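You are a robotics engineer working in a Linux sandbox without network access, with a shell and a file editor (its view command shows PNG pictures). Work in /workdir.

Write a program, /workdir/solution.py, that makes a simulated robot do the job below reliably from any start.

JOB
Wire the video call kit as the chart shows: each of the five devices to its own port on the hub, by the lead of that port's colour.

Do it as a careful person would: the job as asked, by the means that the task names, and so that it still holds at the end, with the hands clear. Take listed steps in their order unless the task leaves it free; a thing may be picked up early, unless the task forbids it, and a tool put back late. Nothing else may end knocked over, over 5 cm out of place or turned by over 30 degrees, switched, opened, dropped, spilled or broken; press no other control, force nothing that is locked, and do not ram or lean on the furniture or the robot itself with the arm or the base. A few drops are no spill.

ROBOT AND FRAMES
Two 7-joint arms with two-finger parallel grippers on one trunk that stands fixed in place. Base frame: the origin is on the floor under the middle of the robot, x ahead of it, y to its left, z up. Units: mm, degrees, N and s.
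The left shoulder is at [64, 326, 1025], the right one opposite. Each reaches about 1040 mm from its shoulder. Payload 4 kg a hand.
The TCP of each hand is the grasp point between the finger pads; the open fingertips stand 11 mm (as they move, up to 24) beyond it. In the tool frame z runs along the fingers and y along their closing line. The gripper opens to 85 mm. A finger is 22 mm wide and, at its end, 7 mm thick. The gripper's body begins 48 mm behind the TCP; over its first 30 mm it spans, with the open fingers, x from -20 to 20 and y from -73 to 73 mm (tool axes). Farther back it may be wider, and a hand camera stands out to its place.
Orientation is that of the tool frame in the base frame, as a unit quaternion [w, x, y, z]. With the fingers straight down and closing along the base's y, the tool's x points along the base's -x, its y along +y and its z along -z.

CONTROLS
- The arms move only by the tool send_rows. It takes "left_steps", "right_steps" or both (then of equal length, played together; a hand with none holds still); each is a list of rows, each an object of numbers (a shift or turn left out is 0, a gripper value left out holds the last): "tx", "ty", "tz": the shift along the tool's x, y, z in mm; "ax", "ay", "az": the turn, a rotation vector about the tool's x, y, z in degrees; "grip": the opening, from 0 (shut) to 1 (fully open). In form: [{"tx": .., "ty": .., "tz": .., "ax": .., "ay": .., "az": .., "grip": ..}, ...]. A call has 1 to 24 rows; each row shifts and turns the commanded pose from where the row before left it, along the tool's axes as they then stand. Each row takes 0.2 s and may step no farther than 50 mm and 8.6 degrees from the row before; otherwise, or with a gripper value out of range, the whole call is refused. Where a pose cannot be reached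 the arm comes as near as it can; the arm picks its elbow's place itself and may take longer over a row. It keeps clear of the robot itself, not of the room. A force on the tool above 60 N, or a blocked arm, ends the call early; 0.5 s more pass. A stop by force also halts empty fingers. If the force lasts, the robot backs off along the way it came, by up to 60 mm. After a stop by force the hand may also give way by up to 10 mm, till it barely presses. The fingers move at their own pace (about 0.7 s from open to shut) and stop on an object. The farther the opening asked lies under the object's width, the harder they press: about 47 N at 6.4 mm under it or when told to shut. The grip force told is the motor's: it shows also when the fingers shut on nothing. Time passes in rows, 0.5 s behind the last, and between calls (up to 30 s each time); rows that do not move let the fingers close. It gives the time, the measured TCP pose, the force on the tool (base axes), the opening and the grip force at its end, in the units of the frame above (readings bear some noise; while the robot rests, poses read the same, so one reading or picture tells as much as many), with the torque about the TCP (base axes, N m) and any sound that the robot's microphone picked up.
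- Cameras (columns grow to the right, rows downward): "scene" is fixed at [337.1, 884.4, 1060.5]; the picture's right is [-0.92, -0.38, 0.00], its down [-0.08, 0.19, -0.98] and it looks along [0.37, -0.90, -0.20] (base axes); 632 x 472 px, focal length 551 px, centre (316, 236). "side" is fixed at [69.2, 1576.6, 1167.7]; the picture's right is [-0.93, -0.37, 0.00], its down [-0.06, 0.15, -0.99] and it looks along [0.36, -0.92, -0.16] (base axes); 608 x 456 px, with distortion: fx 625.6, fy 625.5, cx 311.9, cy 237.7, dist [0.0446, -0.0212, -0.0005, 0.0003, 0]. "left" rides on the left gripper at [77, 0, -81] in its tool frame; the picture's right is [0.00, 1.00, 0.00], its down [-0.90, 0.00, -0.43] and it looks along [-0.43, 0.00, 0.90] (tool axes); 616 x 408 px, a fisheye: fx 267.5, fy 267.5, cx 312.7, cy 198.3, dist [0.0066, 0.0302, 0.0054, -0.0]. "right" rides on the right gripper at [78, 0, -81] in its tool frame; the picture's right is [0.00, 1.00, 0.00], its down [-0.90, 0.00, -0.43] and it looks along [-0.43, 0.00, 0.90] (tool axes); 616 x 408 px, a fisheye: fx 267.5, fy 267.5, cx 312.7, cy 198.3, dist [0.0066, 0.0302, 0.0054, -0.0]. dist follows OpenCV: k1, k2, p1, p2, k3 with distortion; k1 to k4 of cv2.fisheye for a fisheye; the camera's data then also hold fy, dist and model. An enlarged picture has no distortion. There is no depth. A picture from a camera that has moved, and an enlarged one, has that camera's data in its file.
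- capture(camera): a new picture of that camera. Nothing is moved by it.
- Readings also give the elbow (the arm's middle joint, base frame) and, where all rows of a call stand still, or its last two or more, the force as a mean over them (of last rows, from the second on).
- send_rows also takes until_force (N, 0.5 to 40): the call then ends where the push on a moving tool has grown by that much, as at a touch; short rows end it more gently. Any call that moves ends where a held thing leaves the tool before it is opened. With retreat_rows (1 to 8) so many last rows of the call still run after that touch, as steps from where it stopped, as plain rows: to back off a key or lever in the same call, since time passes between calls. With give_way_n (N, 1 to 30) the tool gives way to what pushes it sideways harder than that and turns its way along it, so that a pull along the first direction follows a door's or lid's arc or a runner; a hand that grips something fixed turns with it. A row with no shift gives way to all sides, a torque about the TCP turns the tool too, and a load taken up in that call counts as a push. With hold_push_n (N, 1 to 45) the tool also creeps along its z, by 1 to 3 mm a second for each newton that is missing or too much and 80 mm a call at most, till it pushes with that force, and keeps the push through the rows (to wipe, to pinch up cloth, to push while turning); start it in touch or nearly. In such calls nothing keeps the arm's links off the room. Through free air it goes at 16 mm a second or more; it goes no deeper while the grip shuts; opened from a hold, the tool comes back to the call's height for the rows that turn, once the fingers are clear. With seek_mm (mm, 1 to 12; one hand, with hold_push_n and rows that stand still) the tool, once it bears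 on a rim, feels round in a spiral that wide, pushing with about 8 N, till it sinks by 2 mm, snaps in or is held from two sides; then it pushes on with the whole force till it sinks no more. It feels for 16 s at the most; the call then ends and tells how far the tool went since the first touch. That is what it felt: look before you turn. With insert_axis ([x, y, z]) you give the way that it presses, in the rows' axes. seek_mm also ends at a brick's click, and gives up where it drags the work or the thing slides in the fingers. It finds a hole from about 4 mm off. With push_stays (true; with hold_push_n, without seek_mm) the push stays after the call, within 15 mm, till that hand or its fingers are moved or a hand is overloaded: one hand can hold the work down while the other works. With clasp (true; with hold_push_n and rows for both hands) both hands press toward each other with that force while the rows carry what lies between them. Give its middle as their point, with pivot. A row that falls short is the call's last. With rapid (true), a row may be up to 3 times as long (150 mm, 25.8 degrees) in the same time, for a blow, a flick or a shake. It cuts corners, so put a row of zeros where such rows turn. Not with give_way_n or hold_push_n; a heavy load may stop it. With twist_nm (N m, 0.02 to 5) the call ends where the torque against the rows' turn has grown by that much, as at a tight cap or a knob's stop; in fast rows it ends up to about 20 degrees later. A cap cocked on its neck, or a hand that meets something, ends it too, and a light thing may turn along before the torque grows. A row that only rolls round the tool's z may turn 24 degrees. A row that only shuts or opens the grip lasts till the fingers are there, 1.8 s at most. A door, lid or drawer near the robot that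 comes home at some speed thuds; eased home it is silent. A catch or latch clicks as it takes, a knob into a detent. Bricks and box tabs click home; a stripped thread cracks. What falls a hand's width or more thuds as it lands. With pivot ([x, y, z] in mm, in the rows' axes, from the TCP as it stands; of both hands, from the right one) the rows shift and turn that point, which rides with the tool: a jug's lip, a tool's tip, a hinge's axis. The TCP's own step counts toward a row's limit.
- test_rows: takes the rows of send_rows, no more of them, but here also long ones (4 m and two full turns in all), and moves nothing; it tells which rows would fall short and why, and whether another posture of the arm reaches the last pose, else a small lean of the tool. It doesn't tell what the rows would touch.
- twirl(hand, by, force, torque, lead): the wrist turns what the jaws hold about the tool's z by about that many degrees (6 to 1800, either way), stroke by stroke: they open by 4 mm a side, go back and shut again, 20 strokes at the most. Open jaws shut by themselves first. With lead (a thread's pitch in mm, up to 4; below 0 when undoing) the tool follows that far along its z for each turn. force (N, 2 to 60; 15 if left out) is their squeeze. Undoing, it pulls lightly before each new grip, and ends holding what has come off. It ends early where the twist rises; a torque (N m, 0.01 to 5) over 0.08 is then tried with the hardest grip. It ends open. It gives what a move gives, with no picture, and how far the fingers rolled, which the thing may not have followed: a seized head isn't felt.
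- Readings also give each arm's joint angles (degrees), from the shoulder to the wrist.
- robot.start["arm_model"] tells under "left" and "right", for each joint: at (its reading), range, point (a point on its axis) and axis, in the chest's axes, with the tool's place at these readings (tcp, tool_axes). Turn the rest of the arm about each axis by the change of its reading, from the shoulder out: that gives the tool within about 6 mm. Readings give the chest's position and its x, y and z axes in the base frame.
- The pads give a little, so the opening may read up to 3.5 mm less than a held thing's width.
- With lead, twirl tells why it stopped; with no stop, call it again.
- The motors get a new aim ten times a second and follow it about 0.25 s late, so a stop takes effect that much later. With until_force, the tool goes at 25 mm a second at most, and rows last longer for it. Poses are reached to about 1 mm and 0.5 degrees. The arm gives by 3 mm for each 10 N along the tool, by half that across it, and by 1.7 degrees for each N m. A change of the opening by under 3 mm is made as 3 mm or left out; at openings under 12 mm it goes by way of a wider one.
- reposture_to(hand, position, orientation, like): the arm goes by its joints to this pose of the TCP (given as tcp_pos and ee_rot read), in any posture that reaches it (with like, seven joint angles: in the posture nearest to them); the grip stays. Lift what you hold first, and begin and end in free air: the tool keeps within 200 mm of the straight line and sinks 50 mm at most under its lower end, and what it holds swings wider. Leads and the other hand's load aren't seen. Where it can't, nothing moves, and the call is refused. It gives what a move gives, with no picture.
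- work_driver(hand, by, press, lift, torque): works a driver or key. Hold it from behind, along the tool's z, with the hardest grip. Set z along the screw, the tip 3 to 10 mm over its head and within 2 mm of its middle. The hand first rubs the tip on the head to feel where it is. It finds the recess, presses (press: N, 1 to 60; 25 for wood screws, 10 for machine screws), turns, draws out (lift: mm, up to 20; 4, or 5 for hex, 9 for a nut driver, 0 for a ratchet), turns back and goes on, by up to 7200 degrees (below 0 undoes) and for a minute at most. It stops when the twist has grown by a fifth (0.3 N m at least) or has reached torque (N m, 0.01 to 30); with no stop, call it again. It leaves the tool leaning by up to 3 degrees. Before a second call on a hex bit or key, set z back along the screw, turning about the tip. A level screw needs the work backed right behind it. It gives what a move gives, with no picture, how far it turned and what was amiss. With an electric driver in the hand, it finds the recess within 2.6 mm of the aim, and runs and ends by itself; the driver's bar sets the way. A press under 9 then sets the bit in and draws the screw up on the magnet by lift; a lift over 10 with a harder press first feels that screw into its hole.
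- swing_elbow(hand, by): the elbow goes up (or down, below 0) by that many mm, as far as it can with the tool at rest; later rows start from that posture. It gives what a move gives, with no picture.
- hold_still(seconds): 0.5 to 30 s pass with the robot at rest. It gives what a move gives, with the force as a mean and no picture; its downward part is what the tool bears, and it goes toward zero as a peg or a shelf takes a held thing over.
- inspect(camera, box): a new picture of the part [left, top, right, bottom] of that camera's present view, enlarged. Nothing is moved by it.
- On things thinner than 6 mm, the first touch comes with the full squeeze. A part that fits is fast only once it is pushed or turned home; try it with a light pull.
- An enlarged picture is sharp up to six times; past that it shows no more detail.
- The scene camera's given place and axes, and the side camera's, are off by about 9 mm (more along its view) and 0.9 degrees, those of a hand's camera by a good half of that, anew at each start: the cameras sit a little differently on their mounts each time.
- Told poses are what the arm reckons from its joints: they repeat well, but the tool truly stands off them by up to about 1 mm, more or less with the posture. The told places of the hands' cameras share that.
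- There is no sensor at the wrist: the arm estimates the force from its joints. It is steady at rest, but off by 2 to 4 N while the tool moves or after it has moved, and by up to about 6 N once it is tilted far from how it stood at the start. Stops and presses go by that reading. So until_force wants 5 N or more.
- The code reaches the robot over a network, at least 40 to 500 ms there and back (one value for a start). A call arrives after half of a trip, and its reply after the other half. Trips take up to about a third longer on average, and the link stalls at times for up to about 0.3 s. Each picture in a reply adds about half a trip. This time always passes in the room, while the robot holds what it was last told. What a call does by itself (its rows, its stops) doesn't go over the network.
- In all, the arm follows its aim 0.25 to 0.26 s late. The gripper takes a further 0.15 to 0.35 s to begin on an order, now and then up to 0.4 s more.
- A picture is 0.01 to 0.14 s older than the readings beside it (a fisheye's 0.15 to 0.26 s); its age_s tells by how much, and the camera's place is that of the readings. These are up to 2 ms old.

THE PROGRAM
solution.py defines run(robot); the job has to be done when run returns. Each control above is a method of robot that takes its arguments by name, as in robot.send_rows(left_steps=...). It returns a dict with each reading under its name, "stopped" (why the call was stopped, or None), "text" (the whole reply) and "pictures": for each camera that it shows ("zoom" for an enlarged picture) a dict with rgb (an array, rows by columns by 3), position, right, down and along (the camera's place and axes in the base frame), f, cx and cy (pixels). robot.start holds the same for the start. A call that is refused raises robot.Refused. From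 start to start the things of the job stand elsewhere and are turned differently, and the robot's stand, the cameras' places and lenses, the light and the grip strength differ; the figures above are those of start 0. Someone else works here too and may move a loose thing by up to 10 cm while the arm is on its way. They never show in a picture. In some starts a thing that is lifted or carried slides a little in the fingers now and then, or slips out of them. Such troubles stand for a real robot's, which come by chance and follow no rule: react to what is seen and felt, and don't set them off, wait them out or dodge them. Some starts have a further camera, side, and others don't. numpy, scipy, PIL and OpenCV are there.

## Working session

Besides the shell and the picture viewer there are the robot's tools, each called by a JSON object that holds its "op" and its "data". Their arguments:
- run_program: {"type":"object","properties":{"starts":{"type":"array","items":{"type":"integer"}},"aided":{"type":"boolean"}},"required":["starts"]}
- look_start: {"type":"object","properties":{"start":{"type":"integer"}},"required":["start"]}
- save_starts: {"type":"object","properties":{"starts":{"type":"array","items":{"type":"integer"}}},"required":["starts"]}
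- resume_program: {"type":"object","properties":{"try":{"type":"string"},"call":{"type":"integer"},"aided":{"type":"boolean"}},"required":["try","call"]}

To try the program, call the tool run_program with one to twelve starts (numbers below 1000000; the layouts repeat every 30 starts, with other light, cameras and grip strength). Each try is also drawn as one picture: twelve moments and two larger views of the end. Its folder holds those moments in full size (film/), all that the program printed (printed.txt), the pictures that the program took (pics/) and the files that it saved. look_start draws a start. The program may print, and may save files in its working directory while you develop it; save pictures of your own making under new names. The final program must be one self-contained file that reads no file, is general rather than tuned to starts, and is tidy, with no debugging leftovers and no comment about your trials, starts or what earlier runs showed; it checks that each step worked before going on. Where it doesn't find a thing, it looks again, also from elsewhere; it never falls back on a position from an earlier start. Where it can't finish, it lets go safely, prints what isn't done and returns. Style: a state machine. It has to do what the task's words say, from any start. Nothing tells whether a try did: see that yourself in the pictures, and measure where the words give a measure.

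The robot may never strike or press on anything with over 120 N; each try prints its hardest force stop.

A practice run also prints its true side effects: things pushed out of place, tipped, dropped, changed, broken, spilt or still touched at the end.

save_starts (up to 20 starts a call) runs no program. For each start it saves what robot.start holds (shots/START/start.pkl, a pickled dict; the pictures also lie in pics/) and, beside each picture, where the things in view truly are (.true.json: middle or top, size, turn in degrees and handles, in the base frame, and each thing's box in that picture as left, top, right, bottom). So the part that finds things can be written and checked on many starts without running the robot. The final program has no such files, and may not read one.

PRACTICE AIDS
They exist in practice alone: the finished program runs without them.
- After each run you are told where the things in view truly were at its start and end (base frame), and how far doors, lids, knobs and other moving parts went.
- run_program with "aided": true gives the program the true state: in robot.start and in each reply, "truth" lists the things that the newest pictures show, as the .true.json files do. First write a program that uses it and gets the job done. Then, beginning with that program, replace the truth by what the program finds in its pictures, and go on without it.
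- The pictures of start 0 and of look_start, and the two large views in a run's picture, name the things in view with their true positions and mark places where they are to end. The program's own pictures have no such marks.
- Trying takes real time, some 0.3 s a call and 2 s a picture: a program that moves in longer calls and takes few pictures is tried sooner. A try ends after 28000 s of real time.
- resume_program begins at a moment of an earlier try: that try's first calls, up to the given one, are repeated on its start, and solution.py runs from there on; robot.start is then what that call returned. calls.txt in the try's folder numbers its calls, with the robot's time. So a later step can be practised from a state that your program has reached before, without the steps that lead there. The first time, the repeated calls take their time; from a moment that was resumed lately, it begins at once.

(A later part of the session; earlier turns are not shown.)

View /workdir/tmp/m.png

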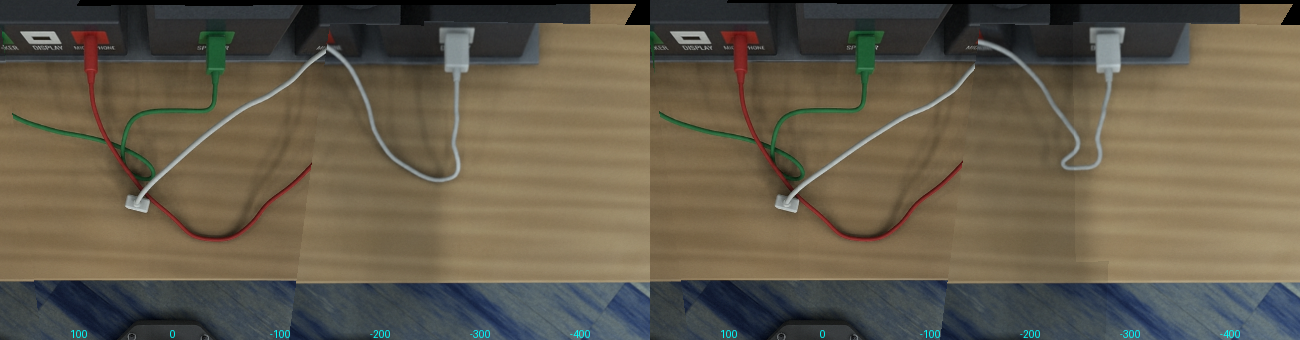

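```bash
cd /workdir; ls; wc src/p*.py; cat src/p4_plan.py
```

```text
ba0.py
build.py
devlib.py
dl
edit.py
geo0.py
ik.py
ik2.py
kin0.py
kin1.py
lastlog.sh
lg
lib0.py
lib1.py
lint.py
lw
meas0.py
mkresume.py
montage.py
mv.py
pics
pl.py
ports0.py
py
runs
scene.py
shots
show.py
solution.py
src
src_old1
st1.py
st10.py
st11.py
st2.py
st3.py
st4.py
st5.py
st6.py
st7.py
st8.py
st9.py
start0
tmp
  360  1887 16625 src/p1_base.py
  201  1262 10034 src/p2_kit.py
  302  1762 14623 src/p3_vision.py
  476  3475 26555 src/p4_plan.py
  510  2912 26247 src/p5_job.py
 1849 11298 94084 total


# ---------------------------------------------------------------- grips and clear spots

Grip = namedtuple("Grip", "position axes opening held cost")
BLOCKED = 30.0      # the cost from which on a grip is likely to catch another cord
ARCH = 195.0        # how far from the faces a wired cord bows out


def in_gripper(points, opening, margin):
    """Which of these points of the tool frame lie within the outline of the hand and its camera."""
    x, y, z = points.T
    depths = [-200, -100, -80, -64, -40, -17, 11, TIP]
    half = opening / 2
    thick = np.interp(z, depths, [45, 45, 38, 20, 20, 19, 14, 11])
    wide = np.interp(z, depths, [45, 50, 62, 62 + half / 3, half + 42, half + 30, half + 14, half + 7.5])
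    hand = (np.abs(x) < thick + margin) & (np.abs(y) < wide + margin) & (z < TIP)
    return hand | ((x > 0) & (x < 102 + margin) & (np.abs(y) < 25 + margin) & (z < -56 + margin))


def lowest_tip(position, axes, opening):
    return (position + grid([-11, 11], [-1, 1], [TIP]) * [1, opening / 2 + 7.5, 1] @ axes.T)[:, 2].min()


def sag(axes, opening, width):
    """By how much a leaning hand has to sink for its lower fingertip to stay down as it shuts."""
    return abs(axes[2, 1]) * (opening - width) / 2


def bite(held):
    """How far the fingertips reach past a held plug's shoulders, on the side where they do so least."""
    shape = held.shape
    shoulder = np.array([0, shape.width / 2, shape.height / 2 - 2]) * (shape.kind != "round")
    edges = [held.at(np.outer(np.arange(-13, 14), X) + shoulder * [1, side, 1]) for side in (-1, 1)]
    return min(np.where(np.abs(edge[:, 0]) < 11, TIP - edge[:, 2], 0).max() for edge in edges)


def squared(held):
    """The held plug as the closing pads leave it: midway between them and in line with them."""
    nose = unit(held.axes[:, 0] * [1, 0, 1])
    swing = Rotation.from_rotvec(np.cross(held.axes[:, 0], nose)).as_matrix()
    return Plug(held.shape, held.position * [1, 0, 1], swing @ held.axes)


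class Scene:
    """The kit and the loose plugs, with the pictures that show the cords."""

    def __init__(self, kit, views, plugs):
        self.kit, self.views, self.plugs = kit, views, plugs

    def fronts(self, place):
        """Points on the kit's fronts, and on the plugs in them, near this place."""
        kit = self.kit
        ys = np.arange(kit.ports[0].place[1] - 75, kit.ports[-1].place[1] + 60, 8)
        feet = np.array([kit.spot(0, y) for y in ys if abs(y - place[1]) < 220]).reshape(-1, 3)
        points = [feet + height * Z for height in np.arange(6, KIT_HEIGHT, 6)] + [feet - 7 * kit.inward]
        return np.concatenate(points + [self.body(port.plug) for port in kit.ports
                                        if port.plug and np.linalg.norm(port.plug.position - place) > 10])

    @staticmethod
    def body(plug):
        size = [1, plug.shape.width, plug.shape.height]
        return plug.at(grid(np.arange(-20, 21, 5), [-0.5, 0.5], [-0.3, 0.5]) * size)

    def cords(self, plug):
        """Points on other leads near this plug: those that lie on the table, and raised ones."""
        views = [view for view in self.views if view.sees(plug.position)]
        colours = [colour for colour in COLOURS if colour != plug.colour]
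        nose = plug.at(grid([BODY / 2 - 1, BODY / 2 + plug.shape.nose + 2], [-8, 8], [-6, 6]))

        def on_leads(points):
            found = covered(views, points, [colour for colour in colours if colour != "white"])
            pale = np.flatnonzero(covered(views, points, ["white"])) if "white" in colours else []
            if len(pale):    # bare metal looks much like the white lead
                found[pale] |= ~np.any([v.within(v.silhouette(nose), points[pale]) for v in views], 0)
            return found

        level = self.kit.table + CORD / 2
        around = grid(np.arange(-30, 21, 2), np.arange(-40, 41, 2), [0]) @ turn(plug.yaw * Z).T
        low = around + [*plug.position[:2], level]
        high = np.concatenate([low + height * Z for height in range(6, 50, 6)])
        high = high[on_leads(high)]
        if len(high):
            eye = views[0].position
            high = high[~on_leads(eye + (high - eye) * ((level - eye[2]) / (high[:, 2:] - eye[2])))]
        return low[on_leads(low)], high

    def grips(self, plug):
        """The ways to take a plug or cord by its sides without striking anything, the best first."""
        shape = plug.shape
        solids = np.concatenate([self.fronts(plug.position)] + [
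            self.body(other) for other in self.plugs if np.linalg.norm(other.position - plug.position) > 10])
        solids = solids[np.linalg.norm(solids - plug.position, axis=1) < 190]
        low, high = self.cords(plug)
        floor = max(self.kit.table, plug.position[2] - shape.height / 2 - (6 if shape.kind == "cord" else 3))
        low = low[low[:, 2] > floor - 8]
        grips = []
        for cost, axes, back, opening in stances(plug):
            position = plug.at(-back * X) - TIP * axes[:, 2]
            position += axes[:, 2] * (floor - lowest_tip(position, axes, opening)) / axes[2, 2]
            held = plug.held(position + sag(axes, opening, shape.width) * axes[:, 2], axes)
            shallow = max(5 - bite(held), 0) * (shape.kind != "cord")
            if shallow > 3.5 or in_gripper((solids - position) @ axes, opening, 2.5).any():
                continue
            cost += 2 * shallow ** 2
            x, y, _ = np.abs((low - position) @ axes).T
            pinched = (x < 13) & (y < opening / 2 - 1) & (y > shape.width / 2 + 1)
            trodden = (x < 13) & (y < opening / 2 + 9)
            cost += 2 * pinched.sum() + (2 if shape.kind == "cord" else 0.15) * trodden.sum()
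            raised = (high - position) @ axes
            raised = np.abs(raised[in_gripper(raised, opening, 1)])
            cost += 0.1 * len(raised) + 2 * (raised[:, 1] < opening / 2).sum()
            grips.append(Grip(position, axes, opening, squared(held), cost))
        return sorted(grips, key=lambda grip: grip.cost)

    def clutter(self, spot, colour):
        """The share of the table round this spot that isn't seen bare, this lead apart."""
        points = spot + grid(np.arange(-40, 41, 4), np.arange(-52, 53, 4), [0])
        seen = np.array([view.sees(points, 2) for view in self.views])
        bare = np.array([sum(view.sample(view.maps[name], points[None])[0] for name in ("table", colour))
                         for view in self.views]) > 0.5
        near = np.exp(-0.5 * (np.linalg.norm(points - spot, axis=1) / 30) ** 2)
        return 1 - float(np.average((bare & seen).sum(0) / np.maximum(seen.sum(0), 1), weights=near))

    def pinches(self, colour):
        """Pieces of this lead's cord that lie by themselves on the table."""
        kit = self.kit
        ys = np.arange(kit.ports[0].place[1] - 150, kit.ports[-1].place[1] + 200, 3)
        points = kit.spot(0, 0, CORD / 2) + grid(np.arange(-215, -10, 3), ys, [0]) @ kit.axes.T
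        tried, pieces = [], []
        for point in points[covered(self.views, points, [colour])]:
            if all(np.linalg.norm(point - other) > 18 for other in tried):
                tried.append(point)
                pieces.append(cord_at(self.views, colour, point))
        return [piece for piece in pieces if piece]

    def cover(self, colour, plug):
        """How likely this lead, once wired, lies in the way of a grip on that plug."""
        first, second = (port.place[1] for port in self.kit.pair(colour))
        arch = np.array([self.kit.spot(ARCH * (1 - abs(2 * share - 1)) ** 0.45, first + share * (second - first))
                         for share in np.linspace(0, 1, 81)])
        return np.exp(-0.5 * (np.linalg.norm(arch - plug.position, axis=1).min() / 45) ** 2)


def stances(plug):
    """How the hand may stand to a plug or cord: cost, axes, how far back on it, and opening."""
    if plug.shape.kind == "cord":
        for yaw, lean in product((0, 180), (0, 7, -7)):
            yield abs(lean) / 2, tool_axes(plug.yaw + yaw, 0, lean), 0, 16
        return
    square = plug.shape.kind != "round"
    roll = np.clip(plug.roll, -30, 30) * square
    for tilt, lean, back, (spare, twist) in product((15, 8, 25, 33), (0, 7, -7, 14, -14), (2, 6, 10),
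                                                    ((12, 0), (5, 0), (12, 15), (12, -15))):
        cost = ((tilt - 13) ** 2 / 35 + (back - 2) ** 2 / 12 + 3 * (spare < 12) + abs(twist) / 3
                + ((lean + roll - plug.roll) ** 2 / 12 if square else lean ** 2 / 49))
        yield cost, tool_axes(plug.yaw + twist, tilt + plug.pitch, lean + roll), back, plug.shape.width + spare


# ---------------------------------------------------------------- routes
# A route is a list of tool poses from a grip on. The way to the last one is felt, and ends in touch.

def placing(held, position, axes):
    """The tool's pose that puts the held thing at this pose."""
    tool = axes @ held.axes.T
    return position - tool @ held.position, tool


def before(kit, place, held, standoff):
    """The tool's pose that holds the plug straight before this place, so far off."""
    if held.shape.kind == "round":
        side = unit(np.cross(-Z, held.axes[:, 0]))
        held = Plug(held.shape, held.position, np.array([held.axes[:, 0], side, np.cross(held.axes[:, 0], side)]).T)
    return placing(held, place - (standoff + BODY / 2 + held.shape.nose) * kit.inward, kit.axes)


def standoff(held):
    """From how far off the camera sees the port's frame clear of the held plug's body."""
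    tilt = np.degrees(np.arcsin(held.axes[2, 0]))
    return max(32, 20 * np.tan(np.radians(min(tilt + 43, 77))) - held.shape.nose)


def drawn_back(position, axes, distance=90):
    return position - distance * axes[:, 2], axes


def lifted(grip):
    return drawn_back(grip.position, grip.axes)


def way_in(arm, kit, grip, flipped):
    """The way down to a grip: a pose in free air, one to look from the side, one above it; or None."""
    for distance, height, way in product((110, 90), (100, 60), (110, -110, 60, -60)):
        above, axes = drawn_back(grip.position, grip.axes, distance)
        aside = above + 45 * Z - way * np.sign(axes[:, 1] @ kit.inward) * axes[:, 1]
        poses = [(aside + height * Z, axes), (aside, axes), (above, axes)]
        if (way > 0 or kit.gap(aside) > 70) and arm.can_follow(poses, flipped):
            return poses
    return None


def to_port(kit, port, grip):
    position, axes = before(kit, port.place, grip.held, standoff(grip.held))
    return [lifted(grip), (position - 15 * kit.inward + 50 * Z, axes), (position, axes),
            before(kit, port.place, grip.held, -30)]


def relayed(kit, landing, route, grip):
    """The route, but first the whole lead is lifted clear of the others and its free plug laid down.

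    On the way up the hand turns ahead before it tilts, which keeps the wrist from going straight.
    """
    start, *arrival = route(grip)
    ahead, upright = (kit.axes @ tool_axes(0, tilt) for tilt in (np.degrees(np.arccos(-grip.axes[2, 2])), 70))
    touch = landing + (kit.cord(grip.held.colour) + 50) * Z + 25 * kit.inward - upright @ grip.held.position
    top, onward = touch + 60 * Z, unit((arrival[0][0] - touch) * [1, 1, 0])
    overhead = np.array([top[0], grip.position[1], top[2]])
    return [start, (0.7 * start[0] + 0.3 * overhead, ahead), (overhead, upright), (top, upright),
            (touch, upright), (touch + 110 * (onward - Z), upright), *arrival]


def to_spot(spot, yaw, roll, grip):
    """Lay the plug on the table; rolled over far enough, it topples onto its broad side."""
    height = grip.held.shape.height / 2 + 8 * (roll != 0)
    position, axes = placing(grip.held, spot + height * Z, turn(yaw * Z) @ turn(roll * X))
    return [lifted(grip), *((position + over * Z, axes) for over in (85, 20, -10))]


def by_cord(spot, ahead, length, grip):
    """Draw a plug to the spot by its cord, which is held so far from it; it lies that way ahead."""
    along = grip.axes @ grip.held.axes[:, 0]
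    axes = turn(wrap(heading(ahead) - heading(along)) * Z) @ grip.axes
    position = spot - (length + 10) * ahead - axes @ grip.held.position
    height = min(length + 45, 110) * Z
    return [(grip.position + height, grip.axes), (position + 60 * ahead + height, axes),
            (position + 25 * Z, axes), (position - 4 * Z, axes)]


def first_reachable(arm, kit, grips, route, wrists=None):
    """The first of these grips that the arm can get to and carry through, with the wrist's way; or None."""
    tried = set()
    for grip in grips:
        if grip.axes.tobytes() not in tried:
            tried.add(grip.axes.tobytes())
            poses = [(grip.position, grip.axes), *route(grip)]
            poses.append(drawn_back(*poses[-1], 70))
            for flipped in wrists or (arm.side < 0, arm.side > 0):
                if arm.can_follow(poses, flipped) and way_in(arm, kit, grip, flipped):
                    return grip, flipped
    return None


# ---------------------------------------------------------------- choosing the next move

Plan = namedtuple("Plan", "cost kind arm flipped plug grip route source port")
TOPPLE = 52.0       # the roll from which a plug on its narrow side falls on its broad side


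def count_near(plug, others):
    return sum(other.colour == plug.colour and np.linalg.norm(other.position - plug.position) < 12
               for other in others)


def cheapest(entries, count=None):
    return sorted(entries, key=lambda entry: entry[0])[:count]


class Planner:
    """Lists the moves that are possible: wiring a plug, or making one fit to be wired."""

    def __init__(self, scene, arms, barred=(), tried=()):
        self.scene, self.kit, self.arms, self.barred, self.tried = scene, scene.kit, arms, barred, tried
        self.grips = {plug: self.grips_on(plug) for plug in scene.plugs}
        self.usable = [plug for plug, grips in self.grips.items() if grips and grips[0].cost < BLOCKED]

    def grips_on(self, plug):
        return [] if count_near(plug, self.barred) else self.scene.grips(plug)

    def plans(self, failures):
        found, hindrances = [], self.hindrances()
        for colour in COLOURS:
            free = [port for port in self.kit.pair(colour) if not port.wired]
            lead = [plug for plug in self.scene.plugs if plug.colour == colour]
            plans = [plan for port in free for plan in self.wirings(lead, port)]
            free = [port for port in free if not port.plug]
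            if free and (failures[colour, "wire"] > 1 or not any(plan.grip.cost < BLOCKED / 2 for plan in plans)):
                plans += self.remedies(lead, free, failures[colour, "move"])
            urgency = hindrances[colour] - 25 * (len(lead) == 1) if len(free) == 2 else -30
            for plan in plans:
                setbacks = failures[colour, plan.kind] + count_near(plan.plug, self.tried)
                held_back = 100 * failures[plan.plug.colour, "clear"]
                found.append(plan._replace(cost=plan.cost + urgency + 8 * setbacks + held_back))
        return sorted(found, key=lambda plan: plan.cost)

    def hindrances(self):
        """For each lead not yet begun, how much harder the rest of the job gets if it comes first."""
        waiting = [colour for colour in COLOURS if not any(port.plug for port in self.kit.pair(colour))]
        plugs = [plug for plug in self.scene.plugs if plug.colour in waiting]
        ease = {plug: max([0.3] + [1 - grip.cost / (2 * BLOCKED) for grip in self.grips[plug][:1]]) for plug in plugs}
        spared = {(colour, plug): 1 - self.scene.cover(colour, plug) for colour, plug in product(waiting, plugs)}

        def merit(order):
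            return sum(max([0] + [ease[plug] * np.prod([spared[earlier, plug] for earlier in order[:number]])
                                  for plug in plugs if plug.colour == colour])
                       for number, colour in enumerate(order))

        merits = {colour: max(merit(order) for order in permutations(waiting) if order[0] == colour)
                  for colour in waiting}
        return Counter({colour: 60 * (max(merits.values()) - value) for colour, value in merits.items()})

    def best(self, kind, plug, grips, routes, source=None, port=None):
        """For each arm, the plan by the first of these routes (cost, route) that it can follow."""
        for arm in self.arms:
            if not any(arm.spare_reach(grip.position, grip.axes) > 12 for grip in grips):
                continue
            for cost, route in routes:
                way = first_reachable(arm, self.kit, grips, route)
                if way:
                    grip, flipped = way
                    strain = 6 * ramp(arm.spare_reach(*route(grip)[-1]), 150, 30)
                    yield Plan(cost + grip.cost + strain, kind, arm, flipped, plug, grip, route, source, port)
                    break

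    def serves(self, spot, port):
        """Whether one arm reaches both this spot and the port."""
        return any(arm.spare_reach(port.place, tool_axes(0, 25)) > 40
                   and arm.spare_reach(spot + TIP * Z, tool_axes()) > 70 for arm in self.arms)

    def spots(self, colour, ys, goal):
        """Spots for a plug on the free table with their costs, the best first; those tried before cost more."""
        tried = [plug.position for plug in self.tried if plug.colour == colour and plug.shape.kind != "cord"]
        entries = []
        for gap, y in product((85, 105, 125, 145), ys):
            spot = self.kit.spot(gap, y)
            stale = sum(np.exp(-(np.linalg.norm(spot - place) / 70) ** 2) for place in tried)
            entries.append((abs(y - goal) / 40 + abs(gap - 120) / 20 + 100 * self.scene.clutter(spot, colour)
                            + 5 * stale, spot))
        return cheapest(entries)

    # ---- wiring

    def wirings(self, lead, port):
        direct = partial(to_port, self.kit, port)
        if port.plug:
            yield from self.best("replug", port.plug, self.grips_on(port.plug), [(-30, direct)], port, port)
            return
        anchored = self.kit.mate(port).plug is not None
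        relays = [] if anchored else self.relays(port)
        for plug in lead:
            if plug.shape.kind != "on side":
                routes = [(0, direct)] if anchored else [
                    (self.grips[other][0].cost, direct) for other in lead if self.can_stay(other, plug, port)]
                yield from self.best("wire", plug, self.grips[plug], routes + relays, port=port)

    def can_stay(self, other, plug, port):
        """Whether the other plug can lie where it is meanwhile, and the cord ends without a loop."""
        kit, mate = self.kit, self.kit.mate(port)
        on_left = (plug.position - other.position) @ plug.axes[:, 1] > 0
        return (other is not plug and other in self.usable and on_left == (port.place[1] > mate.place[1])
                and np.linalg.norm(other.position - port.place) < kit.cord(port.colour) - 90
                and np.linalg.norm((other.position - port.place + 50 * kit.inward)[:2]) > 60
                and any(first_reachable(arm, kit, self.grips[other], partial(to_port, kit, mate))
                        for arm in self.arms))

    def relays(self, port):
        """Routes to this port that first lay the lead's other plug on a clear spot, with their costs."""
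        mate, cord, routes = self.kit.mate(port), self.kit.cord(port.colour), []
        ys = port.place[1] - np.sign(port.place[1] - mate.place[1]) * np.arange(60, cord - 100, 25)
        spots = [(cost, spot) for cost, spot in self.spots(port.colour, ys, mate.place[1]) if self.serves(spot, mate)]
        for arm in self.arms:
            routes += [(cost + 10, partial(relayed, self.kit, spot, partial(to_port, self.kit, port)))
                       for cost, spot in spots if arm.spare_reach(spot + (cord + 110) * Z, tool_axes(0, 70)) > 20][:10]
        return cheapest(routes)

    # ---- making a lead fit to be wired

    def remedies(self, lead, free, attempt):
        """Plans that lay a plug of this lead anew, or that take another lead off it."""
        for plug in lead:
            if plug in self.usable:
                grips = self.grips[plug][:30]
                routes = self.layings(plug, grips[0].held, self.better_spots(free, plug.position, 200), attempt)
                if len(free) == 2 or plug.shape.kind == "on side":
                    routes = [(cost + 15, route) for cost, route in routes]
                if len(free) == 2:
                    routes = self.shiftings(plug, grips[0].held, free) + routes
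                yield from self.best("move", plug, grips, [(cost + 25, route) for cost, route in routes])
        if lead or len(free) == 2:
            yield from self.pulls(lead, free)
        if len(free) == 1:
            mate = self.kit.mate(free[0])
            bother = 25 if any(plug.shape.kind == "on side" for plug in lead) else 45
            routes = [(cost + bother, route) for cost, route in self.relays(mate)]
            yield from self.best("replug", mate.plug, self.grips_on(mate.plug), routes, mate, mate)
        if not any(plug in self.usable for plug in lead):
            yield from self.clearings(lead, free[0].colour)

    def better_spots(self, free, place, span):
        """Clear spots within a span of this place for a loose plug, toward its ports and within its cord."""
        kit, colour = self.kit, free[0].colour
        arm = max(self.arms, key=lambda arm: arm.spare_reach(place, tool_axes()))
        ys = np.arange(kit.ports[0].place[1] - 100, kit.ports[-1].place[1] + 70, 25)
        goal, anchor = np.mean([port.place[1] for port in free]), kit.mate(free[0]).place
        return cheapest([(cost + 15 * (not any(self.serves(spot, port) for port in free)), spot)
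                         for cost, spot in self.spots(colour, ys[np.abs(ys - place[1]) < span], goal)
                         if arm.spare_reach(spot + TIP * Z, tool_axes()) > 40
                         and (len(free) == 2 or np.linalg.norm(spot - anchor) < kit.cord(colour) - 80)], 8)

    def has_room(self, held, spot, yaw, roll):
        position, axes = placing(held, spot + 8 * Z, turn(yaw * Z) @ turn(roll * X))
        return not in_gripper((self.scene.fronts(spot) - position) @ axes, 35, 10).any()

    def layings(self, plug, held, spots, attempt=0):
        """Routes that lay this plug on one of these spots, broad side down, with their costs.

        A plug that is turned out of line with its cord springs back instead of toppling.
        """
        rolls = [0] if held.shape.kind != "on side" else [TOPPLE, -TOPPLE] if attempt % 2 else [-TOPPLE, TOPPLE]
        return cheapest([(cost + abs(wrap(yaw - plug.yaw)) / (4 if roll else 15) + 10 * (roll != rolls[0]),
                          partial(to_spot, spot, yaw, roll))
                         for (cost, spot), yaw, roll in product(spots, range(-90, 91, 30), rolls)
                         if self.has_room(held, spot, yaw, roll)], 20)

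    def shiftings(self, plug, held, free):
        """Routes that lift a loose lead by this plug and lay it out straight, with their costs."""
        kit, routes, on_side = self.kit, [], held.shape.kind == "on side"
        for (cost, spot), way in product(self.better_spots(free, plug.position, 400), (1, -1)):
            landing = kit.spot(110, spot[1] - way * (kit.cord(plug.colour) - 130))
            cost += (100 if on_side else 30) * self.scene.clutter(landing, plug.colour)
            for yaw in (90, 60):
                stance = spot, way * yaw, -way * TOPPLE * on_side
                if kit.ports[0].place[1] - 30 < landing[1] < kit.ports[-1].place[1] + 50 \
                        and self.has_room(held, *stance):
                    routes.append((cost + 2 * (yaw < 90), partial(relayed, kit, landing, partial(to_spot, *stance))))
        return cheapest(routes, 16)

    def pulls(self, lead, free):
        """Ways to draw a plug that can't be taken, or wasn't found, into the open by its cord."""
        kit, colour = self.kit, free[0].colour
        anchor = kit.mate(free[0]).place if len(free) == 1 else None
        bother = 40 if any(plug in self.usable and plug.shape.kind != "on side" for plug in lead) else 25
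        pieces = []
        for piece in self.scene.pinches(colour):
            way = min((plug.position - piece.position for plug in lead), key=np.linalg.norm,
                      default=100 * piece.axes[:, 0])
            if np.linalg.norm(way) > 40 and not count_near(piece, [*self.barred, *self.tried]):
                pieces.append((np.linalg.norm(way), piece, np.sign(way @ piece.axes[:, 0])))
        count = 0
        for length, piece, sense in cheapest(pieces):
            piece = piece.nudged(np.array([0, 0, 0, 0, 0, 180 * (sense < 0)]))
            grips = [grip for grip in self.scene.grips(piece) if grip.cost < BLOCKED / 2]
            if not grips:
                continue
            routes = []
            for cost, spot in self.better_spots(free, piece.position, 200):
                side = piece.axes[1, 0] if anchor is None else spot[1] - anchor[1]
                ahead = np.sign(side) * kit.axes[:, 1]
                overhang = np.clip(kit.gap(spot) + min(length, 110) - 190, 0, None)    # should the plug swing out
                routes.append((cost + bother + length / 15 + overhang / 8, partial(by_cord, spot, ahead, length)))
            yield from self.best("pull", piece, grips, cheapest(routes))
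            count += 1
            if count == 3:
                return

    def clearings(self, lead, colour):
        """Ways to unplug another lead that lies over a plug of this one, and to lay it aside."""
        for port, plug in product(self.kit.ports, lead):
            here, there = port.place[1], self.kit.mate(port).place[1]
            cover = self.scene.cover(port.colour, plug)
            nearer = abs(plug.position[1] - here) < abs(plug.position[1] - there)
            if port.colour != colour and port.wired and self.kit.mate(port).wired and nearer and cover > 0.4:
                grips, way = self.grips_on(port.plug), np.sign(there - here)
                spots = self.spots(port.colour, there + way * np.arange(-100, 151, 25), there)
                routes = self.layings(port.plug, grips[0].held, spots[::2][:12]) if grips else []
                yield from self.best("clear", port.plug, grips,
                                     [(cost + 110 - 30 * cover, route) for cost, route in routes], port)
```

```bash
cd /workdir; cat src/p5_job.py
```

```text
# ---------------------------------------------------------------- the job

class State(Enum):
    FIND_KIT = auto()
    CALIBRATE = auto()
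    SURVEY = auto()
    CHOOSE = auto()
    LOOK = auto()
    GRASP = auto()
    UNPLUG = auto()
    CARRY = auto()
    AIM = auto()
    ENTER = auto()
    PRESS = auto()
    BACK_OFF = auto()
    RELEASE = auto()
    SET_DOWN = auto()
    LET_GO = auto()
    FINISH = auto()
    DONE = auto()


TRAVEL_HEIGHT = 1040.0
MOST_MOVES, MOST_FAULTS = 60, 6
GIVE = 0.4       # by which the hand yields, unseen by its readings, at a light touch
SEARCH = [(0, 0, 0), (0, 0, 0), (0, 2.5, 4), (0, -2.5, -4), (2, 0, -6), (-2, 0, 6)]   # left, up, roll


class Job:
    """Each state is a method that does one step, checks it, and returns the next state."""

    def __init__(self, robot):
        self.arms = [Arm(robot, name, robot.start) for name in ("left", "right")]
        self.sightings, self.kit, self.bare = [], None, {}
        self.scene, self.plan = None, None
        self.barred, self.tried = [], []    # what can't be taken in this scene; what was ever tried
        self.target, self.held, self.hole = None, None, None
        self.moves, self.tries, self.searches, self.faults, self.failures = 0, 0, 0, 0, Counter()

    def run(self, state=State.FIND_KIT):
        while state is not State.DONE:
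            log("==", state.name); tag(state.name)  #DEV
            try:
                state = getattr(self, state.name.lower())()
            except Exception as error:
                import traceback; log("FAULT", traceback.format_exc())  #DEV
                print(f"The step {state.name} broke off: {error!r}")
                state = self.after_fault(state)

    def after_fault(self, state):
        """Put down what is held and look again; after several faults, stop."""
        self.faults += 1
        if state is State.FINISH:
            return State.DONE
        if self.held and state is not State.LET_GO:
            return State.LET_GO
        return State.SURVEY if self.kit and self.faults < MOST_FAULTS else State.FINISH

    # ---- getting about

    def rise(self, arm):
        """Get clear of the table and the kit, as a move by the joints may sag."""
        if arm.aim[0][2] < TRAVEL_HEIGHT - 60:
            clear, axes = drawn_back(*arm.aim)
            arm.move((clear, axes), (np.array([min(clear[0], 600), clear[1], TRAVEL_HEIGHT]), axes))
        for _ in range(3):
            if arm.aim[0][2] < TRAVEL_HEIGHT - 60:
                arm.swing_up(TRAVEL_HEIGHT)

    def park(self, arm):
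        position = np.array([450.0, 480 * arm.side, TRAVEL_HEIGHT])
        if np.linalg.norm(arm.aim[0] - position) > 20:
            self.rise(arm)
            arm.jump(position, tool_axes(0, 15), arm.side < 0) or arm.jump(position, tool_axes(0, 15))

    def take_turn(self, arm):
        """Only one arm is over the table at a time."""
        self.park(next(other for other in self.arms if other is not arm))

    def look_at(self, arm, points):
        """A picture of these points, with its colours told apart."""
        view = arm.look(points)
        return view and paint(view, self.bare[arm])

    # ---- the kit

    def sight(self, arm, target, half, axes, distance, pitch=0.0):
        self.take_turn(arm)
        if arm.jump(arm.facing(target, axes, distance, pitch), axes, arm.side < 0):
            told = arm.zoom(target + grid([0], [-half, 0, half], [-45, 45]))
            self.sightings += find_frames(arm, told, target) if told else []

    def find_kit(self):
        """Look along the table for the ten ports, and again from elsewhere while one is missing."""
        self.park(self.arms[1])
        passes = [(700, 30, 0), (700, 45, 120), (780, 15, 0), (620, 30, 120), (780, 45, 60)]
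        for x, tilt, offset in passes:
            for y in np.arange(640, -600, -220) - offset:
                target = self.kit.spot(0, y, PORT_HEIGHT) if self.kit else np.array([x, y, 780.0])
                self.sight(self.arms[int(y < 60)], target, 150, tool_axes(0, tilt), 350)
            if len(self.sightings) > 3:
                self.kit = Kit(self.arms, self.sightings)
                if self.kit.complete:
                    return State.CALIBRATE
        self.kit = None
        return State.FINISH

    def calibrate(self):
        """See the hub from many sides, and the fingers, to learn how each camera sits."""
        ys = np.array([port.place[1] for port in self.kit.ports])
        pads = []
        for arm in self.arms[::-1]:
            hub = self.kit.spot(0, np.median(ys) + 20 * arm.side, PORT_HEIGHT)
            for yaw, tilt, lean, distance, pitch in ((0, 30, 0, 520, 0), (0, 10, -30, 280, 0),
                                                     (-40, 30, 0, 280, 0), (40, 30, 0, 280, 0),
                                                     (0, 15, 20, 280, 0), (0, 20, 0, 210, 15)):
                axes = tool_axes(yaw, tilt, lean * arm.side)
                self.sight(arm, hub, min(115, 0.35 * distance), axes, distance, pitch)
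            self.rise(arm)
            arm.grip(FULL_OPENING)
            if arm.jump(self.kit.spot(150, hub[1] + 300 * arm.side, 260), tool_axes(), arm.side < 0):
                position, axes = arm.pose
                pads.append((arm, arm.pose, arm.opening,
                             arm.zoom(position + grid([11], [-58, 58], [-40, 35]) @ axes.T)))
            arm.grip(40)
        Kit(self.arms, self.sightings)
        self.kit = Kit(self.arms, self.sightings, [mark for pad in pads for mark in find_pads(*pad)])
        dump("kit", dict(ports=[(p.colour, p.place) for p in self.kit.ports], axes=self.kit.axes))  #DEV
        return State.SURVEY if self.kit.complete else State.FINISH

    # ---- choosing

    def survey(self):
        """Picture the table from above and find the loose plugs."""
        kit, views = self.kit, []
        first, last = kit.ports[0].place[1], kit.ports[-1].place[1]
        stops = list(enumerate(np.linspace(first + 15, last + 60, 4)))
        if np.linalg.norm(self.arms[0].aim[0][:2] - [450, 480]) > 20:
            stops.reverse()
        for number, y in stops:
            arm, axes = self.arms[int(y < 0)], tool_axes(0, 5)
            self.take_turn(arm)
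            self.rise(arm)
            eye = kit.spot(195 - 70 * ((number + self.searches) % 2), y + 25 * (self.searches % 3), 360)
            position = eye - arm.camera(np.zeros(3), axes).position
            if not any(arm.jump(position - nearer * X, axes, flipped)
                       for flipped, nearer in product((arm.side < 0, arm.side > 0), (0, 35, 70))):
                continue
            for side in (-1, 1):
                view = arm.look(np.array([kit.spot(gap, y + side * way)
                                          for gap, way in product((-15, 125, 265), (-15, 290))]))
                bare = table_colour(view, kit.spot(0, y) + grid(np.arange(-210, -15, 7), np.arange(-300, 300, 7), [0]))
                if bare is not None:
                    self.bare[arm] = bare
                if arm in self.bare:
                    views.append(paint(view, self.bare[arm]))
        low, high = kit.spot(260, first - 200)[:2], kit.spot(0, last + 260)[:2]
        self.check_seats(views)
        plugs = []
        for colour in COLOURS:
            seated = [port.plug for port in kit.pair(colour) if port.plug]
            if len(seated) < 2:
                found = find_plugs(views, colour, low, high, kit.table, seated)
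                plugs += [plug for plug in found if kit.gap(plug.position) > 0][:2 - len(seated)]
        for plug in plugs: log("plug", plug.colour, plug.shape.kind, plug.position, "yaw %.0f pitch %.0f score %.2f" % (plug.yaw, plug.pitch, plug.score))  #DEV
        dump("scene", dict(plugs=[(tuple(p.shape), p.position, p.axes, p.score) for p in plugs], wired=[p.wired for p in kit.ports]))  #DEV
        self.scene, self.barred = Scene(kit, views, plugs), []
        return State.CHOOSE

    def check_seats(self, views):
        """A port stays wired while its plug is seen home, unless one was heard to come loose."""
        wired = [port for port in self.kit.ports if port.wired]
        for port in self.kit.ports:
            seeing = [view for view in views if view.sees(self.kit.seat(port).position, 15)]
            if seeing:
                port.plug = plug_in(self.kit, port, seeing)
                port.wired &= port.plug is not None and self.kit.gap(port.plug.position) < BODY / 2 + 4
        if any([arm.heard("pop") for arm in self.arms]) and all(port.wired for port in wired):
            for port in self.kit.pair(self.plan.plug.colour):
                port.wired = False
        for port in self.kit.ports: (port in wired) != port.wired and log("UNWIRED", port.colour, port.place[1], port.plug and port.plug.position)  #DEV

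    def choose(self):
        if all(port.wired for port in self.kit.ports) or self.moves >= MOST_MOVES:
            return State.FINISH
        if max(arm.readings["time"] for arm in self.arms) > 4500: return State.FINISH  #DEV
        options = Planner(self.scene, list(self.bare), self.barred, self.tried).plans(self.failures)
        for p in options[:4]: log("plan", p.kind, p.arm.name[0], p.plug.colour, p.plug.shape.kind, p.plug.position[:2].round(), "->", p.port and round(p.port.place[1]), route_args(p.route), "grip %.1f" % p.grip.cost, "cost %.1f" % p.cost)  #DEV
        if not options:
            self.searches += 1
            return State.SURVEY if self.searches < 3 else State.FINISH
        self.plan, self.target = options[0], options[0].plug
        self.moves += 1
        return State.LOOK

    def give_up(self):
        """Count this move as failed, so that the planner turns to others in time."""
        self.failures[self.plan.plug.colour, self.plan.kind] += 1
        self.tried.append(self.target)
        self.held = None
        return State.SURVEY

    # ---- taking a plug

    def look(self):
        """Look closely at the chosen plug from two places, and plan the grip anew."""
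        _, _, arm, flipped, plug, grip, route, source, _ = self.plan
        self.take_turn(arm)
        self.rise(arm)
        start, *stops = way_in(arm, self.kit, grip, flipped)
        if not arm.jump(*start, flipped):
            log("barred", "no way in")  #DEV
            self.barred.append(plug)
            return State.CHOOSE
        if source:
            return State.GRASP if arm.move(stops[-1], opening=grip.opening) else self.give_up()
        views = [arm.move(pose, opening=grip.opening)
                 and self.look_at(arm, plug.position + grid([-55, 55], [-55, 55], [0])) for pose in stops]
        seen = self.close_look(plug, views) if all(views) else None
        if seen is None:
            return self.give_up()
        if seen.shape != plug.shape:
            self.scene.plugs[self.scene.plugs.index(plug)] = seen
            return State.CHOOSE
        way = first_reachable(arm, self.kit, Scene(self.kit, views, self.scene.plugs).grips(seen), route, [flipped])
        if way is None or way[0].cost > BLOCKED + 15 * self.failures[plug.colour, "pull"] + 30 * self.searches:
            log("barred", way and way[0].cost)  #DEV
            self.barred.append(plug)
            return State.CHOOSE
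        self.plan = self.plan._replace(plug=seen, grip=way[0])
        log("grip", way[0].opening, way[0].held.position, "tilt %.0f lean %.0f" % tuple(np.degrees(np.arcsin(way[0].held.axes[2, :2]))), "cost %.1f" % way[0].cost)  #DEV
        return State.GRASP

    def close_look(self, plug, views):
        """The plug or piece of cord as these close pictures show it; None if it isn't there."""
        if plug.shape.kind == "cord":
            seen = cord_over(views, plug.colour, plug.position)
            log('cord', seen and seen.position)  #DEV
            return seen and seen.nudged(np.array([0, 0, 0, 0, 0, 180 * (seen.axes[:, 0] @ plug.axes[:, 0] < 0)]))
        fits = [Plug(shape, plug.position, plug.axes).fit(views, (10, 10, 6, 10, 10, 20))
                for shape in lying(plug.colour)]
        seen = max(fits, key=likelihood)
        log("close", seen.shape.kind, seen.position, "yaw %.1f pitch %.1f roll %.1f" % (seen.yaw, seen.pitch, np.degrees(np.arcsin(seen.axes[2, 1]))), [np.round(f.scores, 2).tolist() for f in fits])  #DEV
        if seen.score < 0.5:
            return None
        if seen.shape.kind == "on side" and abs(seen.roll) > 52:
            return Plug(SHAPES[plug.colour], seen.position, seen.axes @ turn(-90 * np.sign(seen.roll) * X))
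        level = self.kit.table + seen.shape.height / 2
        if abs(seen.position[2] - level) < 2.2 and abs(seen.pitch) < 5:
            flat = Plug(seen.shape, np.array([*seen.position[:2], level]), turn(seen.yaw * Z))
            flat = flat.fit(views, (3, 3, 0.05, 0.2, 0.1, 5), (2, 1.5))
            return flat if flat.score > seen.score - 0.15 else seen
        return seen

    def grasp(self):
        """Feel down to the table, shut the fingers, and check the grip."""
        arm, plug, grip = self.plan.arm, self.plan.plug, self.plan.grip
        down = grip.axes[:, 2]
        arm.move((grip.position - 70 * down, grip.axes), opening=grip.opening)
        arm.move((grip.position - 22 * down, grip.axes), step=15)
        on_table = lowest_tip(grip.position, grip.axes, grip.opening) < self.kit.table + 0.5
        touched = not arm.move((grip.position + 7 * on_table * down, grip.axes), step=2.5, until_force=6)
        short = (grip.position - arm.pose[0]) @ down
        log("touch", touched, "short %.1f" % short)  #DEV
        if short < 6:
            felt = lowest_tip(*arm.pose, grip.opening) - self.kit.table
            if touched and abs(felt) < 2.2 and abs(plug.pitch) < 0.5:
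                plug = Plug(plug.shape, plug.position + felt * Z, plug.axes)
            arm.shift((sag(grip.axes, grip.opening, plug.shape.width) - touched) * down)
            width = arm.grip(0)
            self.held = squared(plug.held(*arm.pose))
            if self.check_grip(width):
                self.tries = 0
                return State.UNPLUG if self.plan.source else State.CARRY
            arm.grip(grip.opening)
        arm.shift(-60 * down, step=15)
        return self.give_up()

    def check_grip(self, width):
        """The width tells whether the thing is held, and which way up; a picture tells just where."""
        held = self.held
        log("width", width)  #DEV
        if held.shape.kind == "cord":
            return self.holding() and width < CORD + 1.5
        shape = min(lying(held.colour), key=lambda shape: abs(width - shape.width))
        if not -1.5 < width - shape.width < 1.8:
            return False
        self.held = Plug(shape, held.position + (shape.height - held.shape.height) / 2 * held.axes[:, 2], held.axes)
        if not self.plan.source:
            self.held = self.see_held((5, 3, 0.2, 4, 0.3, 3))[0] or self.held
        return True

    def see_held(self, spread):
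        """The plug as seen between the fingers (None if it isn't there), and the picture."""
        arm = self.plan.arm
        position, axes = arm.pose
        expected = self.held.carried(position, axes)
        view = self.look_at(arm, expected.at(grid([-32, 36 + standoff(self.held)], [-20, 20], [-8, 8])))
        view.blind = [view.silhouette(position + grid([-11, 11], side * (arm.opening / 2 + np.array([-0.5, 7])),
                                                      [-14, TIP]) @ axes.T) for side in (-1, 1)]
        seen = expected.fit([view], spread, (3, 2, 1.5, 1.5))
        def show(name, p): log(name, p.colour, np.round(np.r_[(p.position - expected.position) @ expected.axes, turn_between(expected.axes, p.axes)], 1).tolist(), "tip", ((p.tip - expected.tip) @ expected.axes).round(1), "score %.2f" % p.score, "w", arm.opening)  #DEV
        show("held", seen)  #DEV
        for slide in (0, 9, -9):
            if seen.score < 0.9:
                slid = expected.nudged(slide * np.eye(6)[0]).fit([view], (6, 3, 4, 6, 15, 4))
                seen = slid if slid.score > seen.score + 0.1 + 0.1 * (slide != 0) else seen
        show("wide", seen)  #DEV
        dump("held", dict(shape=tuple(seen.shape), position=expected.position, axes=expected.axes))  #DEV
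        return seen.held(position, axes) if seen.score > 0.33 else None, view

    def holding(self):
        return self.plan.arm.opening > max(self.held.shape.width - 4, 0.15)

    def unplug(self):
        """Draw the held plug straight out of its port."""
        arm, port = self.plan.arm, self.plan.source
        arm.shift(-(self.held.shape.nose + 32) * self.kit.inward, step=3)
        if not arm.arrived(8):
            return State.RELEASE
        port.wired &= not arm.heard("pop")
        if not self.holding():
            arm.grip(40)
            return self.give_up()
        self.plan = self.plan._replace(grip=self.plan.grip._replace(position=arm.aim[0]))
        return State.CARRY

    def carry(self):
        """Follow the route up to its last stretch, feeling for a cord that catches."""
        plan, arm = self.plan, self.plan.arm
        askew = plan.kind == "wire" and abs(arm.opening - self.held.shape.width) > 1.05
        if askew or self.held.shape != plan.plug.shape:
            return State.SET_DOWN
        arrived = arm.haul(plan.route(plan.grip._replace(held=self.held))[:-1], 16)
        if not self.holding():
            log("LOST")  #DEV
            arm.grip(40)
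            return self.give_up()
        if not arrived:
            log("STOPPED", arm.readings["stopped"])  #DEV
            return State.SET_DOWN
        return State.AIM if plan.port else State.LET_GO

    # ---- plugging in

    def nose_at(self, point, rotation=(0, 0, 0)):
        """The tool's pose with the held plug's tip at this point, turned about it from straight."""
        position, axes = before(self.kit, point, self.held, 0)
        swing = turn(self.kit.axes @ rotation)
        return point + swing @ (position - point), swing @ axes

    def tip(self):
        return self.held.carried(*self.plan.arm.pose).tip

    def depth(self):
        return -self.kit.gap(self.tip())

    def snapped(self):
        self.plan.port.wired = self.plan.arm.heard("snap")
        return self.plan.port.wired

    def aim(self):
        """Find the plug and the hole in one picture; a touch beside the hole tells the tip's distance."""
        arm, port, inward = self.plan.arm, self.plan.port, self.kit.inward
        arm.move(self.nose_at(port.place - standoff(self.held) * inward), step=10)
        pose = arm.pose
        seen, view = self.see_held((3, 3, 1, 4, 0.3, 3))
        if seen is None:
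            return State.SET_DOWN
        hole = find_hole(view, port)
        self.held, self.hole = seen, port.place if hole is None else hole
        beside = self.hole + 7 * self.kit.axes[:, 1]
        arm.move(self.nose_at(beside - 12 * inward), step=10)
        arm.move(self.nose_at(beside + 24 * inward), step=1.5, until_force=7)
        short = self.depth() - GIVE
        arm.shift(-8 * inward, step=4)
        seen = self.held.carried(*pose)
        ray = seen.tip - view.position
        moved = Plug(seen.shape, seen.position - short * ray / (ray @ inward), seen.axes)
        gauged = moved.fit([view], (0.1, 1, 10, 3, 20, 2), (3, 2, 1.5, 1.5), (BODY / 2 + seen.shape.nose) * X)
        log("gauge", port.colour, "short %.1f" % short, "hole", None if hole is None else np.round(hole - port.place, 2).tolist(), "tip", (gauged.tip - seen.tip).round(1), "turn", turn_between(seen.axes, gauged.axes).round(1), "score %.2f" % gauged.score)  #DEV
        dump("gauged", dict(shape=tuple(seen.shape), position=gauged.position, axes=gauged.axes))  #DEV
        if abs(short) > 10:
            self.tries += 3
            return State.BACK_OFF
        self.held = gauged.held(*pose)
        fingertips = (grid([-11, 11], [0], [TIP]) - self.held.position) @ self.held.axes[:, 0]
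        return State.ENTER if fingertips.max() < BODY / 2 else State.SET_DOWN    # else they meet the face first

    def enter(self):
        """Bring the nose to the hole till it touches lightly."""
        arm, inward = self.plan.arm, self.kit.inward
        left, up, roll = SEARCH[self.tries]
        self.held = self.held.nudged(np.array([0, 0, 0, roll, 0, 0]))
        arm.settle(self.nose_at(self.hole + self.kit.axes @ [-4, left, up]), step=5)
        arm.heard("snap")
        arm.shift((self.held.shape.nose + 12) * inward, step=1.5, until_force=8)
        log("ENTER", self.held.colour, self.tries, "depth %.1f" % self.depth(), "off", np.round(self.tip() - self.hole, 1)[1:], arm.force)  #DEV
        return State.PRESS if self.depth() > -2 else State.BACK_OFF

    def press(self):
        """Push harder and harder till the plug snaps home, rocking it and keeping it straight."""
        arm, inward = self.plan.arm, self.kit.inward
        point, straighten, idle = self.tip(), np.zeros(3), arm.force @ inward + 2.5
        for number in range(14):
            if self.snapped():
                return State.RELEASE
            push, depth = idle - arm.force @ inward, self.depth()
            bearable = 15 if depth < 2 else 30 if depth < 5 else min(37 + 6 * self.tries, 48)
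            astray = np.linalg.norm(np.cross(self.tip() - self.hole, inward)) > 6
            if (number > 1 and push > bearable) or depth > self.held.shape.nose + 8 or astray or not self.holding():
                break
            point = point + (5 if push < 30 else 2.5) * inward
            rocking = [np.array([5, 0, 0]), np.array([0, 4, 0]), np.array([4, 0, 3])][number % 3] * (number > 0)
            arm.move(*(self.nose_at(point, straighten + share * rocking) for share in (1, 1, -1, -1, 0, 0)), step=8)
            askew = self.kit.axes.T @ arm.pose[1] @ turn_between(arm.pose[1], self.nose_at(point)[1])
            straighten = np.clip(straighten + askew, -6, 6)
            log("PRESS", self.held.colour, number, "depth %.1f" % self.depth(), "off", np.round(self.tip() - self.hole, 1)[1:], "askew", askew, arm.force, arm.sounds)  #DEV
        return State.BACK_OFF

    def back_off(self):
        """Ease the push, at which a plug may still snap home; else draw it out and try again.

        One that sticks is let go, to be taken anew with a straight grip.
        """
        arm = self.plan.arm
        arm.move(self.nose_at(self.tip() - 2 * self.kit.inward), step=4)
        if self.snapped() or not arm.shift(-(max(self.depth(), 0) + 8) * self.kit.inward, step=4, until_force=32):
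            return State.RELEASE
        if arm.heard("pop"):
            arm.shift(-15 * self.kit.inward, step=4)
        if not self.holding():
            return self.give_up()
        self.tries += 1
        return State.AIM if self.tries < len(SEARCH) else State.SET_DOWN

    def release(self):
        """Let go, draw back, and see that the plug sits against the face."""
        arm, port = self.plan.arm, self.plan.port or self.plan.source
        arm.move(self.nose_at(self.tip() - 2 * self.kit.inward), step=4)
        arm.grip(self.held.shape.width + 9)
        arm.shift(-60 * arm.aim[1][:, 2], step=12)
        seat = self.kit.seat(port)
        view = self.look_at(arm, seat.at(grid([-35, 25], [-25, 25], [-12, 12])))
        port.plug = plug_in(self.kit, port, [view])
        port.wired &= port.plug is not None
        log("SEAT", port.colour, port.plug and (np.round(port.plug.position - seat.position, 2).tolist(), "score %.2f" % port.plug.score))  #DEV
        if not port.wired or self.plan.source:
            return self.give_up()
        self.held, self.searches = None, 0
        for kind in ("wire", "move", "pull"):
            del self.failures[port.colour, kind]
        return State.SURVEY

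    # ---- putting down

    def set_down(self):
        """Take the held plug to a clear spot instead of where it was to go."""
        plan, arm = self.plan, self.plan.arm
        if not self.holding():
            return self.give_up()
        position, axes = arm.aim
        height = position[2] - self.kit.table
        here = Grip(position + 60 * (height > 100) * axes[:, 2], axes, 0, self.held, 0)
        now = Plug(self.held.shape, self.held.carried(position, axes).position, plan.plug.axes)
        free = [port for port in self.kit.pair(now.colour) if not port.plug or port is plan.source]
        planner = Planner(self.scene, [arm], tried=self.tried)
        spots = planner.better_spots(free, now.position, 200)
        routes = planner.layings(now, self.held, spots, self.failures[now.colour, "move"])
        if len(free) == 2 and height > self.kit.cord(now.colour) - 50:    # the whole lead hangs from the hand
            routes = planner.shiftings(now, self.held, free) + routes
        for _, route in routes:
            if arm.can_follow([arm.aim, *route(here)], arm.flipped):
                log("lay", route_args(route))  #DEV
                arm.haul(route(here)[:-1], 14)
                break
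        return State.LET_GO

    def let_go(self):
        """Feel down till the table bears the plug, open, and draw back.

        A leaning hand is set upright over the spot, so that its lower finger carries nothing off.
        """
        arm, axes = self.plan.arm, self.plan.arm.aim[1]
        x, y, z = self.held.carried(*arm.pose).position
        arm.shift((self.kit.table - 4 - z) * Z, step=3, until_force=6)
        arm.shift(Z)
        arm.grip(self.held.shape.width + 10)
        arm.shift(-60 * axes[:, 2], step=12)
        lean = heading([-axes[2, 2], axes[2, 1]])
        if abs(lean) > TOPPLE / 2:
            arm.move((np.array([x, y, self.kit.table + 95]), axes @ turn(lean * X)), opening=40)
        return self.give_up()

    def finish(self):
        for arm in self.arms:
            self.park(arm)
        if self.kit is None:
            print("Not done: the ten ports were not found, so nothing is wired.")
        for colour in COLOURS if self.kit else ():
            missing = sum(not port.wired for port in self.kit.pair(colour))
            if missing:
                print(f"Not done: {missing} of the {colour} lead's plugs are not in their ports.")
        return State.DONE


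def run(robot):
    Job(robot).run()
```

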